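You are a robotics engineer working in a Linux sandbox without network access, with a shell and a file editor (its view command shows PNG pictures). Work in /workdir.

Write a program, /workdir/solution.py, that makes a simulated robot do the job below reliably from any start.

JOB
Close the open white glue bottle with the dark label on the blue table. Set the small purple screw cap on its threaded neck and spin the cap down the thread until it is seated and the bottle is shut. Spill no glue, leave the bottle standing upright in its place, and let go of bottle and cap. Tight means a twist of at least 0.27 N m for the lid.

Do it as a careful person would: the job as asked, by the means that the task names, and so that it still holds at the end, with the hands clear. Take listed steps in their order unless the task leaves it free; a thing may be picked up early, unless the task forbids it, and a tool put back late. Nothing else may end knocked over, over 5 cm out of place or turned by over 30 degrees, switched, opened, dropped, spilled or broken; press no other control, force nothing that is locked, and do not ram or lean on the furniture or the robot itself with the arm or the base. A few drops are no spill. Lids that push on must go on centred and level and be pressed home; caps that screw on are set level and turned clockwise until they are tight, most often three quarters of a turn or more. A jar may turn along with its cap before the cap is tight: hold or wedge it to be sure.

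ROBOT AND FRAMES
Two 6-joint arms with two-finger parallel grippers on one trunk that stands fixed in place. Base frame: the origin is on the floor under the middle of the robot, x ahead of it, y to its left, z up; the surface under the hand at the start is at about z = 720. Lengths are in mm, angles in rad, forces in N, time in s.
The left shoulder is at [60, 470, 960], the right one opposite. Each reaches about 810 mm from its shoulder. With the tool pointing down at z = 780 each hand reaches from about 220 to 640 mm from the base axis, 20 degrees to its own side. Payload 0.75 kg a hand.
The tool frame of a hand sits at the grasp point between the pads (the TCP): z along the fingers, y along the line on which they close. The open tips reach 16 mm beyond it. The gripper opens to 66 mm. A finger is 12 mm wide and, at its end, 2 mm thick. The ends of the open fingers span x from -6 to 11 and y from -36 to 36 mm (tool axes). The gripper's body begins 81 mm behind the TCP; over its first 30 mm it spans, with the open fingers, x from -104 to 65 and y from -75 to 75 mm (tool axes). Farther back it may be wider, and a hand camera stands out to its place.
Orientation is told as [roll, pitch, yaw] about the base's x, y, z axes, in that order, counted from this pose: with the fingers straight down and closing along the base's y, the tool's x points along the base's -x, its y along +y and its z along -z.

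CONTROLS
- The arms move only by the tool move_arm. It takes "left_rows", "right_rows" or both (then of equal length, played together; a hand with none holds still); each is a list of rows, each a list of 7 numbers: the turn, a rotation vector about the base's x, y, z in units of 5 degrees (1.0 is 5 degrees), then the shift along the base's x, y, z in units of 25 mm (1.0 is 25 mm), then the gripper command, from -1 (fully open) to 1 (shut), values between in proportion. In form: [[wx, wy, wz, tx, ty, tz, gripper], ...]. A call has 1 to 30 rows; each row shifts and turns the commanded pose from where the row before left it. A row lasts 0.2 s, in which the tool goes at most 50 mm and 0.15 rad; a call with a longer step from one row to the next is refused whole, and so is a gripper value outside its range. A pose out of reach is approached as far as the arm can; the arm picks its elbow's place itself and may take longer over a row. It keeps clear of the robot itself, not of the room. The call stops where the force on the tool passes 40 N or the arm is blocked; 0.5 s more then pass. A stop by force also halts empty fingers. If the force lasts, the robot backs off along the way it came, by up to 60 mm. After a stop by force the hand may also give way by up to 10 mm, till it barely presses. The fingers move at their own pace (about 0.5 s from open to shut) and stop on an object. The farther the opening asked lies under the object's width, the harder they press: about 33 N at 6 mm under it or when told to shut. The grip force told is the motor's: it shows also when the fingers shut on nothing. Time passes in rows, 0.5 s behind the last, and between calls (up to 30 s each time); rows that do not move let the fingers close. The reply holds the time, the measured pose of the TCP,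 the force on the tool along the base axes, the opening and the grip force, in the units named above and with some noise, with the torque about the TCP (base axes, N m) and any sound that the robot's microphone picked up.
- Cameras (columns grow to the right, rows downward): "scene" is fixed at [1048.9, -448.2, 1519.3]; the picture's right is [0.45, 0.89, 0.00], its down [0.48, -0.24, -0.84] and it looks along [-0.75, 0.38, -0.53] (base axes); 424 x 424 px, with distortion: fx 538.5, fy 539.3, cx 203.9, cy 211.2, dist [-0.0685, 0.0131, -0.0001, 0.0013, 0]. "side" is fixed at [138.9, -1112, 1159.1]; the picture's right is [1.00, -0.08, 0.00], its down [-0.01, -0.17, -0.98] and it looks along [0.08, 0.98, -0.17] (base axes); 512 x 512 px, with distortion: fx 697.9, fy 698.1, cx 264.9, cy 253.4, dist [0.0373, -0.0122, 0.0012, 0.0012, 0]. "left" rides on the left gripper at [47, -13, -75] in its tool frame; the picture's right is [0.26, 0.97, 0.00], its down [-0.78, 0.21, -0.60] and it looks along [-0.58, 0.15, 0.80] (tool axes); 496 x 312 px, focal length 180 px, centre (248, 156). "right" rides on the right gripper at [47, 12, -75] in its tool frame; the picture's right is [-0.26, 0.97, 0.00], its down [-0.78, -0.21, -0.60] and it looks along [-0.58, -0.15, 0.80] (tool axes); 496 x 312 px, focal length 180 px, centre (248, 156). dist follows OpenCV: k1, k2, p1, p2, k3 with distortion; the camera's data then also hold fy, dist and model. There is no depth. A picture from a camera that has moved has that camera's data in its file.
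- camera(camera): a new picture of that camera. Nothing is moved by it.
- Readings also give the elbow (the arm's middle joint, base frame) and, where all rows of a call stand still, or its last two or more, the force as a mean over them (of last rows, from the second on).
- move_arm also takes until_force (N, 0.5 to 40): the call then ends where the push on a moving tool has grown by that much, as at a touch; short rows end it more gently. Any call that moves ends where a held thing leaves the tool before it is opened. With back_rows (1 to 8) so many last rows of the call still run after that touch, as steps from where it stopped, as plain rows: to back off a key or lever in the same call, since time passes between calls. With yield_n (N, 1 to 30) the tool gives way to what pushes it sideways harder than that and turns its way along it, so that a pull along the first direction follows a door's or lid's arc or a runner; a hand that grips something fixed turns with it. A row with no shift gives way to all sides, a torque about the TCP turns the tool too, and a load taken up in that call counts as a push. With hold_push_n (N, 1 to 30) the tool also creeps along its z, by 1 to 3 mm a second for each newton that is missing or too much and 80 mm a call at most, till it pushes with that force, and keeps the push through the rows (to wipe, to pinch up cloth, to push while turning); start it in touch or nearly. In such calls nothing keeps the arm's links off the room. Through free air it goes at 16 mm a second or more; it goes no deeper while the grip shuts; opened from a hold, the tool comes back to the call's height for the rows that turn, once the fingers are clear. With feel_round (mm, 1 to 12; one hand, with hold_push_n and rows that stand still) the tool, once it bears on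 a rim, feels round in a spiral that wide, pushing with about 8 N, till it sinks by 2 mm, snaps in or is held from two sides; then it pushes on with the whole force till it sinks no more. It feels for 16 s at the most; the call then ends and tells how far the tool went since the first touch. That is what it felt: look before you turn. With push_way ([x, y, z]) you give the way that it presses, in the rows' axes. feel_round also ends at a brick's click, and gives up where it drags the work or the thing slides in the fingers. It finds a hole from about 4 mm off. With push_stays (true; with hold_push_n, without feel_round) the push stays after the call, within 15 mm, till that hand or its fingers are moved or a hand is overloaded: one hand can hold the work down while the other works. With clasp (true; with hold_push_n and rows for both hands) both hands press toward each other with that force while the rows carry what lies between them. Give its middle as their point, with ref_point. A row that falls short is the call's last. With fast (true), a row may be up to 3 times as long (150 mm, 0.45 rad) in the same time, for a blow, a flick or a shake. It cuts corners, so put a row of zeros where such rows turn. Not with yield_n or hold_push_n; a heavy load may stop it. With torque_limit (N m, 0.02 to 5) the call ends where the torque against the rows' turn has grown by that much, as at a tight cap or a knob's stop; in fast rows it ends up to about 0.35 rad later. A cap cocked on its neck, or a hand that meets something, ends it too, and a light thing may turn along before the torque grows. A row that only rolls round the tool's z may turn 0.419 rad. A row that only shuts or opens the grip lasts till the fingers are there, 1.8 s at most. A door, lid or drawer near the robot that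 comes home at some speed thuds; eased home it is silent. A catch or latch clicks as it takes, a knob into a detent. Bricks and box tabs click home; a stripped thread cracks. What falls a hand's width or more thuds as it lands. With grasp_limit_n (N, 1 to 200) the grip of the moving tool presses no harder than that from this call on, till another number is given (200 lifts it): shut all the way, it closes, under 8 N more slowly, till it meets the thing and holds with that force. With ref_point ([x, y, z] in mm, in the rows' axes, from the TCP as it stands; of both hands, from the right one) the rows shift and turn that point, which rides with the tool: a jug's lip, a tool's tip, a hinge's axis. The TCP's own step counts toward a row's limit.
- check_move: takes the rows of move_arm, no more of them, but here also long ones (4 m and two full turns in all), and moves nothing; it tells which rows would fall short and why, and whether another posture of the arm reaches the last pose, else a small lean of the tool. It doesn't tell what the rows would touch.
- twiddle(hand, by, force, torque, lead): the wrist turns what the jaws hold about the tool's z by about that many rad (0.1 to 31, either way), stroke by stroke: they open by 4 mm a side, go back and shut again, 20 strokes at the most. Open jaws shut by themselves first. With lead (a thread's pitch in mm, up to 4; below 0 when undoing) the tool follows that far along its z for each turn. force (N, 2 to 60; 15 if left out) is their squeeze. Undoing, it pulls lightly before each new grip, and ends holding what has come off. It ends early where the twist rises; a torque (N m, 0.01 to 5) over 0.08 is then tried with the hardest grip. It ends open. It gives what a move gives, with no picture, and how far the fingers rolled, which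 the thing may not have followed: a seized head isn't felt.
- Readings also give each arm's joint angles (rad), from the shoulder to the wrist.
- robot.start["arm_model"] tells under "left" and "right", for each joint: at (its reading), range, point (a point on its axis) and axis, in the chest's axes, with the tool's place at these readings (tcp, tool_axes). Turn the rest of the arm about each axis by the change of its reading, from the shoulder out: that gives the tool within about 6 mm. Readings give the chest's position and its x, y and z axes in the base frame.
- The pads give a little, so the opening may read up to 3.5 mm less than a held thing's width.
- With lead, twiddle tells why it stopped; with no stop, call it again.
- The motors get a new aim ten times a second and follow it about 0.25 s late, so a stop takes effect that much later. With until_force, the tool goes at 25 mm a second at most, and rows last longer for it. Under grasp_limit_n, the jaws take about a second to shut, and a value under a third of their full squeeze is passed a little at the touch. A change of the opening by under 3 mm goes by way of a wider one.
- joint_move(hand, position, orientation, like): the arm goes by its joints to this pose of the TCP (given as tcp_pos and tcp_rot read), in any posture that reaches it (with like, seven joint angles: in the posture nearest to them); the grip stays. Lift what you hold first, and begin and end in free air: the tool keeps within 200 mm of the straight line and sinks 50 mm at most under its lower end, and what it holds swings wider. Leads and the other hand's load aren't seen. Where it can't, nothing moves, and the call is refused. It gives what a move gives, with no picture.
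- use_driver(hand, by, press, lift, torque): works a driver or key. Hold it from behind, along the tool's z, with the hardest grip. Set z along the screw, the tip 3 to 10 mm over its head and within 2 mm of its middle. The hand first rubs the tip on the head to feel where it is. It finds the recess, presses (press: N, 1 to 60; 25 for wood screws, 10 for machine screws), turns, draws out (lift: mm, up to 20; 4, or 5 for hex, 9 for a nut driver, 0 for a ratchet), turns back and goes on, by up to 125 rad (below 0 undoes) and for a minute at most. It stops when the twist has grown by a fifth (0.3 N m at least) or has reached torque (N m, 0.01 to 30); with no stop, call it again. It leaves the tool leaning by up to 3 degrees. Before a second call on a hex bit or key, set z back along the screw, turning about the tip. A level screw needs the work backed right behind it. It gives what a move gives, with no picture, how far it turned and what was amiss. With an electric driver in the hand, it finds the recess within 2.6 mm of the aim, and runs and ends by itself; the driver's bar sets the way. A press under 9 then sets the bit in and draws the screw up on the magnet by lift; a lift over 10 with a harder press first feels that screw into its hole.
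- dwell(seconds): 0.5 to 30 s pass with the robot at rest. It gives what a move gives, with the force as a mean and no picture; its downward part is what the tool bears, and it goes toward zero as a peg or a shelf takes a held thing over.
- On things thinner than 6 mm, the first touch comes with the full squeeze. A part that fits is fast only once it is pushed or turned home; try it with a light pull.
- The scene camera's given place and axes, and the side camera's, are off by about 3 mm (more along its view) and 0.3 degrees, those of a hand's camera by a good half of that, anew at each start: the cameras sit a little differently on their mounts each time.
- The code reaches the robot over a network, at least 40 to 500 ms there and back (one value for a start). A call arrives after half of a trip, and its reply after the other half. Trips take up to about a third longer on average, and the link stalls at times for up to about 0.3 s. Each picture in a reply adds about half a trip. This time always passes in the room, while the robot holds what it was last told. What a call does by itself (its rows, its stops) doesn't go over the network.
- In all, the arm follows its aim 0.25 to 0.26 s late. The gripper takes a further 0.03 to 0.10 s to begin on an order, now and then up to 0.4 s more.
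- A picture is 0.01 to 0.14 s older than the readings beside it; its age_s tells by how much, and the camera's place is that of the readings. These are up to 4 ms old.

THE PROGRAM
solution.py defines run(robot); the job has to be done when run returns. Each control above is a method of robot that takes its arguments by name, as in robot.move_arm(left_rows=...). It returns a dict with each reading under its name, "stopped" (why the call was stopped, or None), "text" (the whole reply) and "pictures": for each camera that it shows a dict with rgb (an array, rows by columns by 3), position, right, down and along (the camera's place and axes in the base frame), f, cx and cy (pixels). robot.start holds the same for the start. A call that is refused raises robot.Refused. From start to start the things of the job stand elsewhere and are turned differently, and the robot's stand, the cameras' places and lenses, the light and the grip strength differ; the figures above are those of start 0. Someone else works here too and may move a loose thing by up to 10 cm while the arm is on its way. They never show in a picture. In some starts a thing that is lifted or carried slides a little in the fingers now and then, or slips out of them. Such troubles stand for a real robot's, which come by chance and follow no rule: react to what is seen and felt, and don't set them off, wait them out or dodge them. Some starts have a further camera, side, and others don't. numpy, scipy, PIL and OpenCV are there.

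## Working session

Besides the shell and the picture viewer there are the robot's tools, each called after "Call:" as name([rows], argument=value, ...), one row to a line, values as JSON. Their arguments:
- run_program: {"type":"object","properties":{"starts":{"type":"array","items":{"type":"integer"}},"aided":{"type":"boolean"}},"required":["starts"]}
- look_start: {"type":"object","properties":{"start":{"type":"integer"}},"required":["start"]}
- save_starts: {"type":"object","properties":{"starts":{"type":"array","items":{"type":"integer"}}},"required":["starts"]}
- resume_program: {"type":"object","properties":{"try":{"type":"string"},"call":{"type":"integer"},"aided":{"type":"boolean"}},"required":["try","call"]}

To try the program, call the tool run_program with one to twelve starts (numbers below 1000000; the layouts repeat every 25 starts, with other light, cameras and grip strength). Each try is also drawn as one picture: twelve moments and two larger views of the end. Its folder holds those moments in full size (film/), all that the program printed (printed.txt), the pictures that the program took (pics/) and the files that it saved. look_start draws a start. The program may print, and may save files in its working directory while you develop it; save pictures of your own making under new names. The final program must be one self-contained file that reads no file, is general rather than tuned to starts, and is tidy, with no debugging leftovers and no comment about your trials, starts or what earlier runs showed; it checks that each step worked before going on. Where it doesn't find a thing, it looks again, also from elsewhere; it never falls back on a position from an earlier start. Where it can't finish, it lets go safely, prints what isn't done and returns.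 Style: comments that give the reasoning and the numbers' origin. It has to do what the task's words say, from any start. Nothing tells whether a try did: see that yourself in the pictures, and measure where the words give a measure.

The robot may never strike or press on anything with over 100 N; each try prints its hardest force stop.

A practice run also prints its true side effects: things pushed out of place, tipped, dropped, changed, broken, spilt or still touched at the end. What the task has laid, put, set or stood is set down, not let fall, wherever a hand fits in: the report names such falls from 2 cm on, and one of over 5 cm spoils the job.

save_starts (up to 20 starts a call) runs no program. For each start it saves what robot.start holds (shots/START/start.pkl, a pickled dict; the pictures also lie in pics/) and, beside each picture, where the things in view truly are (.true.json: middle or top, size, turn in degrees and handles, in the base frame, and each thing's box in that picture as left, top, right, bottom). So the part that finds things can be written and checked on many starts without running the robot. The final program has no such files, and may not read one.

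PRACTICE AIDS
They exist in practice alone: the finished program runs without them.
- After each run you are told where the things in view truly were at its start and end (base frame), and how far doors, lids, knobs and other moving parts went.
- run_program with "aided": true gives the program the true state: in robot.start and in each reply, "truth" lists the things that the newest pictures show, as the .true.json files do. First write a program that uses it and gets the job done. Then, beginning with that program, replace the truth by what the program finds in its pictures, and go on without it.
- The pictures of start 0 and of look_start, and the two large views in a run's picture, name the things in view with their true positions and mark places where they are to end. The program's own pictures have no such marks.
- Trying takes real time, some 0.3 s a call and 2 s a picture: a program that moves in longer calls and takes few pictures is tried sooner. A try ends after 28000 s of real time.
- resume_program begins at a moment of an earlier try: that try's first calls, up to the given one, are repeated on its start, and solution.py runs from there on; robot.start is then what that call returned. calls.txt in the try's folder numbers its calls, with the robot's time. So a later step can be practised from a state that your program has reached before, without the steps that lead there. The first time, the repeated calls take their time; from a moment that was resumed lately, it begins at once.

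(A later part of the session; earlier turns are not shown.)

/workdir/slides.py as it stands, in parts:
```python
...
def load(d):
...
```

```bash
cd /workdir; cut -c1-220 runs/014_start16/out.txt; echo; cut -c1-220 runs/014_start13/out.txt | head -50
```

```text
#24 39s calibrated 12 [283.7 153.1 330.2 361.1 155.8 336.3 304.2 465.1 382.1 218.7 370.6 397.5] [-0.7 -0.4  0.1  2.4 -0.7  0.6 -0.6  0.8 -0.2 -0.5  2.4 -0.1] [-0.2  0.   0.1  0.7  0.2 -3.5  0.4 -0.4 -0.3  1.3 -0.3  1.5]
#24 42s found bottle [302.7 110.6 806.5] y141 t0.0 ERR [ 0.7 -0.4  0.5] y0 tt0 cap [ 360.8 -119.9  735.4] y-7 t0.0 ERR [0.8 0.1 0.4] tt0
#24 42s turn by top bottle [302.7 110.6 806.5] y104 t0.0 ERR [ 0.7 -0.4  0.5] y-37 tt0
#32 54s stayed? bottle [303.3 111.1 806.9] y140 t0.0 ERR [1.3 0.1 0.9] y-1 tt0
#33 at top | [303.4 111.  882.9] z [0.1 0. ] F 3 -2 6 Tz -0.03 w 65.9 0.1 <360 -120 735 y-180 t0> <302 111 806 y141 t0>
#37 58s stayed? bottle [303.4 111.4 806.7] y140 t0.0 ERR [1.4 0.4 0.7] y-1 tt0
#39 pinched | [302.5 111.4 880.3] z [-0.2  0.1] F 1 -3 5 Tz 0.0 w 23.9 24.8 <360 -120 735 y-180 t0> <302 111 807 y141 t0>
#40 lifted | [300.7 112.6 883.9] z [-0.9  0.9] F -2 3 -10 Tz -0.02 w 23.9 24.7 <360 -120 735 y-180 t0> <299 113 810 y141 t1>
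#41 lifted | [302.4 111.6 886.1] z [-0.3  0.6] F 4 -8 -8 Tz -0.02 w 23.9 25.3 <360 -120 735 y-180 t0> <302 111 813 y140 t1>
#42 lifted | [302.5 111.  888.3] z [-0.4  0. ] F 3 -6 -9 Tz 0.0 w 23.9 24.5 <360 -120 735 y-180 t0> <301 110 815 y141 t0>
#43 carried | [303.4 110.6 892. ] z [0.1 0.1] F 3 -4 -8 Tz 0.05 w 23.9 24.2 <360 -120 735 y-180 t0> <303 109 819 y105 t1>
#45 set down bottle [301.  111.1 806.5] y104 t0.0 ERR [ 1.   1.1 -0.5] y-1 tt0 | [301.4 111.1 880.4] z [-0.4  0.4] F -5 5 4 Tz -0.05 w 23.9 25.1 <360 -120 735 y-180 t0> <300 110 807 y105 t0>
#54 79s sought bottle [300.9 109.8 807. ] y-74 t0.0 ERR [ 0.9 -0.2  1. ] y1 tt0
#54 79s hold [ 43.8  43.9 134.4 -33.8 -79.6   0.5]
#58 84s stayed? bottle [300.5 109.6 806.7] y106 t0.0 ERR [ 0.5 -0.4  0.7] y1 tt0
#59 down 3.22 | [302.2 102.3 937. ] z [ 15.7 -54.6] F 1 -2 6 Tz 0.08 w 65.9 0.0 <360 -120 735 y-180 t0> <300 110 806 y105 t0>
#62 89s stayed? bottle [300.5 109.6 806.7] y106 t0.0 ERR [ 0.5 -0.4  0.7] y1 tt0
#63 down 1.42 | [303.4 100.9 809.4] z [ 15.4 -54.6] F -5 3 11 Tz 0.09 w 65.9 0.1 <360 -120 735 y-180 t0> <300 110 806 y105 t0>
#66 92s stayed? bottle [300.8 109.6 806.8] y106 t0.0 ERR [ 0.8 -0.4  0.8] y1 tt0
#68 held 2.09 | [304.6 100.8 808.9] z [ 15.7 -54.6] F -3 4 11 Tz 0.02 w 38.4 24.2 <360 -120 735 y-180 t0> <299 110 807 y104 t1>
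#68 95s work spot bottle [240.    0.  806.5] y66 t0.0 ERR [ -59.  -110.    -0.5] y-38 tt1
#69 lifted | [306.3  99.5 820.5] z [ 15.7 -54.5] F 5 -4 -19 Tz 0.07 w 38.4 24.2 <360 -120 735 y-180 t0> <301 108 818 y104 t0>
#70 carried | [235.9  -6.8 812.9] z [-23.1 -51.8] F -8 9 7 Tz 0.23 w 38.4 24.0 <360 -120 735 y-180 t0> <236 1 811 y64 t0>
#72 set down bottle [240.1  -0.5 806.5] y65 t0.0 ERR [ 2.1  0.5 -0.5] y1 tt1 | [237.   -9.7 808.7] z [-23.3 -51.7] F -7 8 7 Tz 0.17 w 38.4 24.3 <360 -120 735 y-180 t0> <238 -1 807 y64 t1>
#73 eased | [237.5 -10.4 809.8] z [-23.4 -51.8] F -7 7 7 Tz 0.13 w 47.5 0.1 <360 -120 735 y-180 t0> <239 -2 806 y64 t0>
#75 regripped | [238.1 -10.8 811. ] z [-23.3 -51.8] F -3 4 4 Tz 0.14 w 38.4 24.2 <360 -120 735 y-180 t0> <239 -2 807 y64 t0>
#78 110s cap look cap [ 360.9 -120.2  735.4] y-1 t0.0 ERR [ 0.9 -0.2  0.4] tt0
#80 113s cap look cap [ 360.1 -121.4  735. ] y-1 t0.0 ERR [ 0.1 -1.4 -0. ] tt0
#82 115s cap look cap [ 359.9 -121.9  735.1] y-7 t0.0 ERR [-0.1 -1.9  0.1] tt0
#89 cap gripped [ 0.3 -0.3  7. ] cap [ 361.  -120.8  735.1] y15 t0.0 ERR [ 1.  -1.8 -0.9] tt0 | [ 361.  -120.3  742. ] z [0.  0.3] F 6 7 -1 Tz -0.01 w 28.1 24.0 <360 -119 736 y180 t0> <239 -3 807 y64 t0>
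#93 135s in hand [ 0.6  0.   1.4 -0.  -0.  -0. ] cap [240.4  -0.5 940. ] y0 t0.0 ERR [ 1.4 -0.5  0. ] tt0
#93 135s body bottle [239.7  -3.6 806.5] y66 t0.4 ERR [ 0.7 -0.6 -0.5] y2 tt0
#93 135s mouth [0.6] bottle [239.4  -3.5 806.5] y66 t0.4 ERR [ 0.4 -0.5 -0.5] y2 tt0
#96 above [ 0.4  0.3 17.2] | [240.3  -2.8 917.3] z [0.  0.1] F -0 -3 3 Tz -0.04 w 28.1 24.2 <239 -3 910 y178 t0> <239 -3 807 y64 t0>
#97 enter [0.4 0.1 9.8] | [240.3  -3.  909.9] z [0.  0.1] F 0 4 5 Tz -0.03 w 28.1 24.2 <239 -3 902 y178 t0> <239 -3 807 y64 t0>
#98 on 165.06 | [240.4  -3.1 892.1] z [-0.2  0.2] F 3 9 11 Tz 0.01 w 28.1 23.8 <239 -3 884 y178 t0> <239 -3 807 y64 t0>
#103 wound cap [238.7  -4.3 884.5] y6 t0.0 ERR [-0.3 -1.3 -0.5] tt0 | [238.8  -3.4 901.8] z [0.1 0.4] F 1 3 6 Tz -0.03 w 52.1 0.1 <239 -3 885 y178 t0> <239 -3 807 y64 t0>
#105 at cap [-0.2 -0.6  0.3] | [238.9  -3.7 888.2] z [0.1 0.1] F 3 5 5 Tz -0.03 w 52.1 0.1 <239 -3 885 y178 t0> <239 -3 807 y64 t0>
#107 gripped | [238.8  -4.2 887.8] z [ 0.2 -0.1] F -2 -5 2 Tz 0.01 w 28.1 24.6 <239 -3 884 y178 t0> <239 -3 806 y64 t0>
#108 pressed | [238.8  -4.1 887.7] z [ 0.2 -0.1] F 2 4 12 Tz 0.01 w 28.1 24.2 <239 -3 884 y178 t0> <239 -3 806 y64 t0>
#109 turn 0.80 | [238.6  -3.8 887.5] z [0.2 0. ] F 1 3 10 Tz 0.04 w 28.1 24.7 <239 -3 884 y133 t0> <239 -3 806 y64 t0>
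#110 turn 1.60 | [238.7  -3.6 887. ] z [0.2 0.2] F 3 3 11 Tz 0.09 w 28.1 24.9 <239 -3 883 y87 t0> <239 -3 806 y64 t0>
#111 turn 2.40 | [239.2  -3.8 886.3] z [0.2 0.1] F -2 -8 6 Tz 0.06 w 28.1 24.4 <239 -3 883 y41 t0> <239 -3 806 y64 t0>
#112 turn 3.20 | [239.6  -4.  885.8] z [0.3 0.4] F 5 11 15 Tz 0.0 w 28.1 24.4 <239 -3 882 y-5 t0> <239 -3 806 y64 t0>
#113 turn 4.00 | [239.8  -3.9 885.3] z [0.3 0.3] F 2 5 13 Tz 0.09 w 28.1 24.4 <239 -3 882 y-51 t0> <239 -3 806 y64 t0>
#114 turn 4.15 | [239.7  -4.  885.1] z [0.3 0.3] F 2 7 12 Tz 0.08 w 28.1 24.8 <239 -3 882 y-59 t0> <239 -3 806 y64 t0>
#115 turn 4.30 | [239.7  -4.  885.1] z [0.2 0.4] F -4 -11 6 Tz 0.23 w 28.1 24.7 <239 -3 882 y-67 t0> <239 -3 806 y64 t0>
#116 turn 4.45 | [239.7  -4.  885. ] z [0.3 0.5] F -1 -5 9 Tz 0.38 w 28.1 24.4 <239 -3 882 y-75 t0> <239 -2 806 y64 t0>
#118 185s twist 0.35
#119 turn 4.60 | [239.6  -3.9 884.9] z [0.2 0.4] F 3 6 12 Tz 0.52 w 28.1 24.1 <239 -2 882 y-83 t0> <239 -2 806 y64 t0>
#121 190s twist 0.52
#122 released | [238.5  -4.2 881.1] z [-0.1  0.2] F -1 -5 3 Tz 0.03 w 52.3 0.1 <239 -2 882 y-83 t0> <239 -2 806 y64 t0>
#125 lifted | [235.7  -8.5 814.9] z [-23.7 -51.6] F 8 -9 -16 Tz -0.05 w 38.4 24.5 <237 -1 886 y-83 t1> <237 0 811 y64 t1>
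#126 lifted | [236.   -9.5 818.8] z [-23.7 -51.6] F -1 -0 -12 Tz 0.17 w 38.4 24.3 <237 -1 890 y-83 t1> <237 -1 815 y63 t1>
#127 carried | [308.1 101.5 821.9] z [ 15.1 -54.9] F 5 -4 -17 Tz -0.05 w 38.2 24.0 <301 116 890 y-43 t4> <303 112 815 y104 t4>
#131 set down bottle [302.4 107.9 806.5] y106 t0.0 ERR [ 3.4 -5.1 -0.5] y3 tt3 | [305.2 102.5 813.9] z [ 15.  -54.9] F 2 -4 5 Tz 0.04 w 38.2 24.9 <298 116 882 y-44 t3> <299 113 807 y103 t3>
   #132 EVENT lid [298. 116. 882.] -> [301. 109. 882.] y -44.0 t 0 at t= 173.0
#140 226s sought bottle [301.8 108.8 806.5] y105 t0.0 ERR [ 0.8 -0.2  0.5] y2 tt0
#147 230s stayed? bottle [302.8 109.6 807.1] y104 t0.0 ERR [1.8 0.6 1.1] y1 tt0
#148 at top | [303.3 109.8 882.6] z [ 0.2 -0. ] F 1 -2 4 Tz 0.08 w 65.9 0.1 <301 109 882 y-44 t0> <301 109 806 y103 t0>
#152 233s stayed? bottle [302.9 109.8 807. ] y104 t0.0 ERR [1.9 0.8 1. ] y1 tt0
#154 pinched | [303.7 110.6 880.1] z [ 0.3 -0.2] F 2 -5 7 Tz -0.01 w 28.1 23.4 <302 110 882 y-44 t0> <302 109 807 y103 t0>
#155 lifted | [302.9 111.4 885.8] z [-0.1  0.4] F 3 -5 -8 Tz -0.03 w 28.1 23.3 <302 110 888 y-43 t1> <301 111 812 y103 t1>
#156 lifted | [303.4 111.1 888. ] z [ 0.2 -0. ] F 10 -16 -6 Tz 0.03 w 28.1 23.1 <302 110 889 y-44 t0> <302 110 814 y103 t0>
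#157 carried | [302.8 115.3 889.3] z [0.3 0.3] F 9 -12 -7 Tz -0.02 w 28.1 23.2 <302 115 891 y-6 t0> <301 115 816 y140 t0>
#159 set down bottle [304.4 107.7 806.5] y141 t0.0 ERR [ 1.4 -1.3 -0.5] y0 tt1 | [303.8 110.6 880.2] z [ 0.7 -0.7] F 5 -9 9 Tz -0.04 w 28.1 23.6 <303 110 882 y-6 t1> <303 109 807 y141 t1>
#168 255s sought bottle [302.9 108.  806.8] y141 t0.0 ERR [0.9 0.  0.8] y-0 tt0

#24 37s calibrated 12 [490.8 117.8 315.  419.8 150.3 365.3 309.4 528.9 409.7 296.7 483.  393.2] [ 0.5 -0.2  0.  -1.7 -1.5  0.9 -1.4  0.9 -0.2  1.7 -2.1 -0.6] [-2.3 -0.3  0.2  6.9 -0.3  2.5  1.3 -1.9 -0.3  1.3 -0.9 -0.1]
#24 40s found bottle [321.1 168.1 806.5] y149 t0.0 ERR [3.1 3.1 0.5] y1 tt0 cap [412.5 -66.2 735.5] y-9 t0.0 ERR [2.5 3.8 0.5] tt0
#24 40s turn by top bottle [321.1 168.1 806.5] y111 t0.0 ERR [3.1 3.1 0.5] y-37 tt0
#32 52s stayed? bottle [321.3 168.8 807. ] y147 t0.0 ERR [3.3 3.8 1. ] y-1 tt0
#33 at top | [321.2 168.3 882.3] z [-0.1 -0. ] F 2 -3 7 Tz 0.04 w 66.0 0.1 <410 -70 735 y180 t0> <318 165 806 y148 t0>
#37 56s stayed? bottle [321.3 168.6 806.9] y147 t0.0 ERR [3.3 3.6 0.9] y-1 tt0
#39 pinched | [320.3 169.4 879. ] z [-0.2  0.3] F -3 4 1 Tz 0.04 w 24.4 28.7 <410 -70 735 y180 t0> <318 165 807 y148 t0>
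#40 lifted | [319.7 170.1 883. ] z [-0.7  1.1] F -1 1 -12 Tz 0.03 w 24.4 28.9 <410 -70 735 y180 t0> <317 167 810 y148 t1>
#41 lifted | [318.3 171.6 885.7] z [-0.6  1. ] F 12 -13 -4 Tz -0.09 w 24.4 29.3 <410 -70 735 y180 t0> <316 168 813 y148 t1>
#42 carried | [323.7 168.1 890.4] z [0.5 0. ] F 8 -7 -7 Tz 0.03 w 24.4 29.2 <410 -70 735 y180 t0> <322 162 818 y112 t1>
#44 set down bottle [321.  167.7 806.5] y111 t0.0 ERR [ 3.   3.7 -0.5] y-0 tt0 | [320.1 169.  879.2] z [0.3 0.4] F 2 -3 7 Tz -0.03 w 24.4 29.6 <410 -70 735 y180 t0> <318 164 807 y111 t0>
#53 77s sought bottle [320.9 167.  807.3] y112 t0.0 ERR [2.9 3.  1.3] y1 tt0
#53 77s hold [ 33.   43.8 140.1 -32.9 -83.6  -3. ]
#57 81s stayed? bottle [320.1 166.9 806.8] y112 t0.0 ERR [2.1 2.9 0.8] y1 tt0
#58 down 3.94 | [326.4 159.8 935.8] z [ 21.5 -52.5] F 5 -1 8 Tz -0.01 w 66.0 0.1 <410 -70 735 y180 t0> <318 164 806 y111 t0>
#61 85s stayed? bottle [320.2 167.  806.8] y111 t0.0 ERR [2.2 3.  0.8] y0 tt0
#62 down 3.14 | [326.1 159.6 809.5] z [ 21.1 -52.7] F -6 2 10 Tz 0.03 w 66.0 0.0 <410 -70 735 y180 t0> <318 164 806 y111 t0>
#65 89s stayed? bottle [320.  166.9 806.7] y111 t0.0 ERR [2.  2.9 0.7] y0 tt0
#69 held 1.41 | [321.8 159.8 808. ] z [ 20.4 -52.9] F 1 -1 1 Tz -0.04 w 39.1 29.1 <410 -70 735 y180 t0> <314 163 807 y111 t2>
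#69 94s work spot bottle [280.  -20.  806.5] y84 t0.0 ERR [ -34.  -183.    -0.5] y-27 tt2
#70 lifted | [320.7 160.4 815.5] z [ 20.4 -52.9] F 5 -2 -19 Tz -0.02 w 39.1 28.4 <410 -70 735 y180 t0> <313 163 815 y111 t2>
#71 carried | [280.5 -26.  818. ] z [ -5.4 -56.5] F -7 11 9 Tz 0.0 w 38.6 29.1 <410 -70 735 y180 t0> <277 -21 807 y81 t1>
#75 set down bottle [283.2 -25.2 806.5] y85 t0.0 ERR [ 6.2 -0.2 -0.5] y4 tt0 | [281.  -29.6 817.8] z [ -5.6 -56.7] F 4 -2 18 Tz -0.05 w 38.6 28.7 <410 -70 735 y180 t0> <277 -25 807 y81 t0>
#76 eased | [273.6 -23.5 793.3] z [ -6.2 -56.2] F 3 -3 2 Tz -0.08 w 47.8 0.7 <410 -70 735 y180 t0> <273 -23 807 y79 t0>
#78 regripped | [273.2 -22.6 791.4] z [ -6.  -56.2] F 3 -3 3 Tz -0.06 w 40.2 28.7 <410 -70 735 y180 t0> <269 -22 806 y77 t0>
#81 115s cap look cap [412.9 -65.7 735.5] y0 t0.0 ERR [2.9 4.3 0.5] tt0
#83 117s cap look cap [412.2 -67.  735. ] y1 t0.0 ERR [ 2.2  3.  -0. ] tt0
#85 120s cap look cap [412.4 -67.7 735. ] y-4 t0.0 ERR [ 2.4  2.3 -0. ] tt0
#96 134s sought cap [412.3 -66.2 735.2] y-4 t0.0 ERR [2.3 3.8 0.2] tt0
#96 134s work spot bottle [283.2 -25.2 806.5] y85 t0.0 ERR [14.2 -4.2  0.5] y8 tt0
#99 137s cap look cap [412.5 -66.  735.2] y5 t0.0 ERR [2.5 4.  0.2] tt0
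#101 140s cap look cap [412.6 -67.1 735. ] y2 t0.0 ERR [ 2.6  2.9 -0. ] tt0
#103 142s cap look cap [412.4 -67.9 734.9] y-2 t0.0 ERR [ 2.4  2.1 -0.1] tt0
#106 cap gripped [-1.7  0.2  1.8] cap [412.4 -67.9 735. ] y17 t0.0 ERR [ 2.4  2.1 -0. ] tt0 | [411.5 -69.3 736.8] z [-0.2 -0.1] F 2 4 5 Tz -0.06 w 27.8 28.5 <410 -70 735 y-180 t0> <269 -21 806 y78 t0>
#110 158s in hand [-1.  -0.1  1.4 -0.  -0.  -0. ] cap [282.8 -26.7 939.9] y1 t0.4 ERR [ 1.8  4.3 -0.1] tt0
#110 158s body bottle None true [269.0, -21.0, 807.0]
#110 158s mouth [0.1] bottle [285.6 -24.3 806.5] y85 t0.0 ERR [16.6 -3.3 -0.5] y7 tt0
#112 160s in hand [-1.1 -0.2  1.5 -0.  -0.  -0. ] cap [283.2 -24.4 945. ] y0 t0.2 ERR [ 1.2  4.6 -0. ] tt0
#112 160s body bottle None true [269.0, -21.0, 807.0]
#112 160s mouth [0.1] bottle [284.3 -24.9 806.5] y85 t0.0 ERR [15.3 -3.9 -0.5] y7 tt0
#114 161s in hand [-1.  -0.2  1.4 -0.  -0.  -0. ] cap [282.6 -25.8 940.1] y0 t0.1 ERR [1.6 4.2 0.1] tt0
#114 161s body bottle None true [269.0, -21.0, 807.0]
#114 161s mouth [0.1] bottle [281.7 -23.9 806.5] y85 t0.0 ERR [12.7 -2.9 -0.5] y7 tt0
#116 164s in hand [-1.  -0.2  1.4 -0.  -0.  -0. ] cap [282.7 -25.1 942.8] y1 t0.2 ERR [ 1.7  4.9 -0.2] tt0
#116 164s body bottle None true [269.0, -21.0, 807.0]
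#116 164s mouth [0.] bottle [283.3 -24.9 806.5] y85 t0.0 ERR [14.3 -3.9 -0.5] y7 tt0
#120 173s sought cap [ 281.3 -458.7  735. ] y10 t0.0 ERR [ -20.7 -218.7 -313. ] tt8
#120 173s work spot bottle [283.2 -25.2 806.5] y85 t0.0 ERR [14.2 -4.2 -0.5] y7 tt0
   #122 move_arm {'heard': 'thud, thud'}
   #122 EVENT lid [ 280. -459.  952.] -> [ 257. -239.  735.] y -163.0 t 90 at t= 140.0
```

```bash
cd /workdir; ls runs/014_start16 runs/014_start16/film; cat runs/014_start16/printed.txt | tail -20; tail -3 runs/014_start16/calls.txt
```

```text
runs/014_start16:
calls.txt
film
film.png
log.pkl
out.txt
pics
printed.txt
solution.py

runs/014_start16/film:
00_0s.png
01_19s.png
02_37s.png
03_59s.png
04_68s.png
05_82s.png
06_101s.png
07_122s.png
08_144s.png
09_181s.png
10_189s.png
11_211s.png
166 210.5 s camera
167 210.7 s camera
168 210.8 s camera
```

```bash
cd /workdir; python3 - <<'E'
import pickle,numpy as np
s=pickle.load(open('shots/0/start.pkl','rb'))
print(s['arm_model']['left']['range'], s['arm_model']['right']['range'])
E
for d in runs/013_* runs/014_*; do echo -n "$d: "; grep -a " turn [0-9]" $d/out.txt | sed 's/.*Tz \([-0-9.]*\).*/\1/' | tr '\n' ' '; grep -a gripped $d/out.txt | tail -1 | sed 's/.* w \([0-9. ]*\)<.*/ w \1/' | cut -c1-20; done
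```

```text
[[-3.05433, 3.05433], [-1.81514, 1.22173], [0.0, 0.0], [0.03491, 3.10669], [-3.05433, 3.05433], [-1.8326, 2.19911], [-3.05433, 3.05433]] [[-3.05433, 3.05433], [-1.81514, 1.22173], [0.0, 0.0], [0.03491, 3.10669], [-3.05433, 3.05433], [-1.8326, 2.19911], [-3.05433, 3.05433]]
runs/013_start0: 0.06 0.06 0.06 0.08 0.09 0.02 0.12 0.36 0.46 0.44 0.31 0.53  w 28.4 25.1 
runs/013_start1: 0.02 0.07 0.01 0.02 0.08 0.1 0.22 0.37 0.46  w 28.5 24.9 
runs/013_start2: 0.02 0.05 -0.04 0.07 0.1 0.06 0.15 0.36 0.43  w 28.5 23.8 
runs/013_start3: 0.01 0.02 0.08 0.07 0.04 0.04 0.13 0.31 0.45 0.36 0.5  w 28.6 25.3 
runs/013_start4: 0.06 0.03 0.12 0.11 0.08 0.03 0.2 0.3 0.36 0.39 0.54  w 28.6 25.1 
runs/013_start5: 0.08 0.04 0.1 0.04 0.05 0.11 0.16 0.34 0.36 0.35 0.52  w 28.6 21.3 
runs/014_start11: 0.09 0.01 0.01 0.1 0.04 0.01 0.1 0.3 0.33 0.49  w 28.5 24.4 
runs/014_start12: 0.03 0.0 0.0 0.03 0.02 0.03 0.12 0.39 0.46  w 28.4 24.6 
runs/014_start13:  w 31.5 29.4 
runs/014_start14: 0.11 0.18 0.07 0.14 0.13 0.11 0.22 0.4 0.53  w 28.3 27.2 
runs/014_start15: 0.08 0.06 0.09 0.11 0.11 0.09 0.16 0.28 0.33 0.42 0.54  w 28.4 26.9 
runs/014_start16: 0.04 0.09 0.06 0.0 0.09 0.08 0.23 0.38 0.52  w 28.1 24.6 
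runs/014_start17: 0.03 0.09 0.08 0.03 0.07 0.0 0.11 0.32 0.48  w 28.6 22.6 
runs/014_start18: 0.02 0.01 0.02 0.01 -0.01 -0.02 0.13 0.33 0.5  w 28.6 23.4 
runs/014_start6: 0.08 0.11 0.06 0.06 0.09 0.08 0.11 0.3 0.46  w 28.5 22.8 
runs/014_start7: 0.05 0.07 0.1 0.04 0.03 0.11 0.21 0.33 0.46 0.52  w 28.2 24.4 
runs/014_start8: -0.01 0.03 -0.02 0.01 0.03 0.02 0.18 0.29 0.4 0.38 0.54  w 28.5 25.0 
runs/014_start9: 0.1 0.09 0.1 0.1 0.09 0.11 0.2 0.36 0.46  w 28.3 25.2 
```

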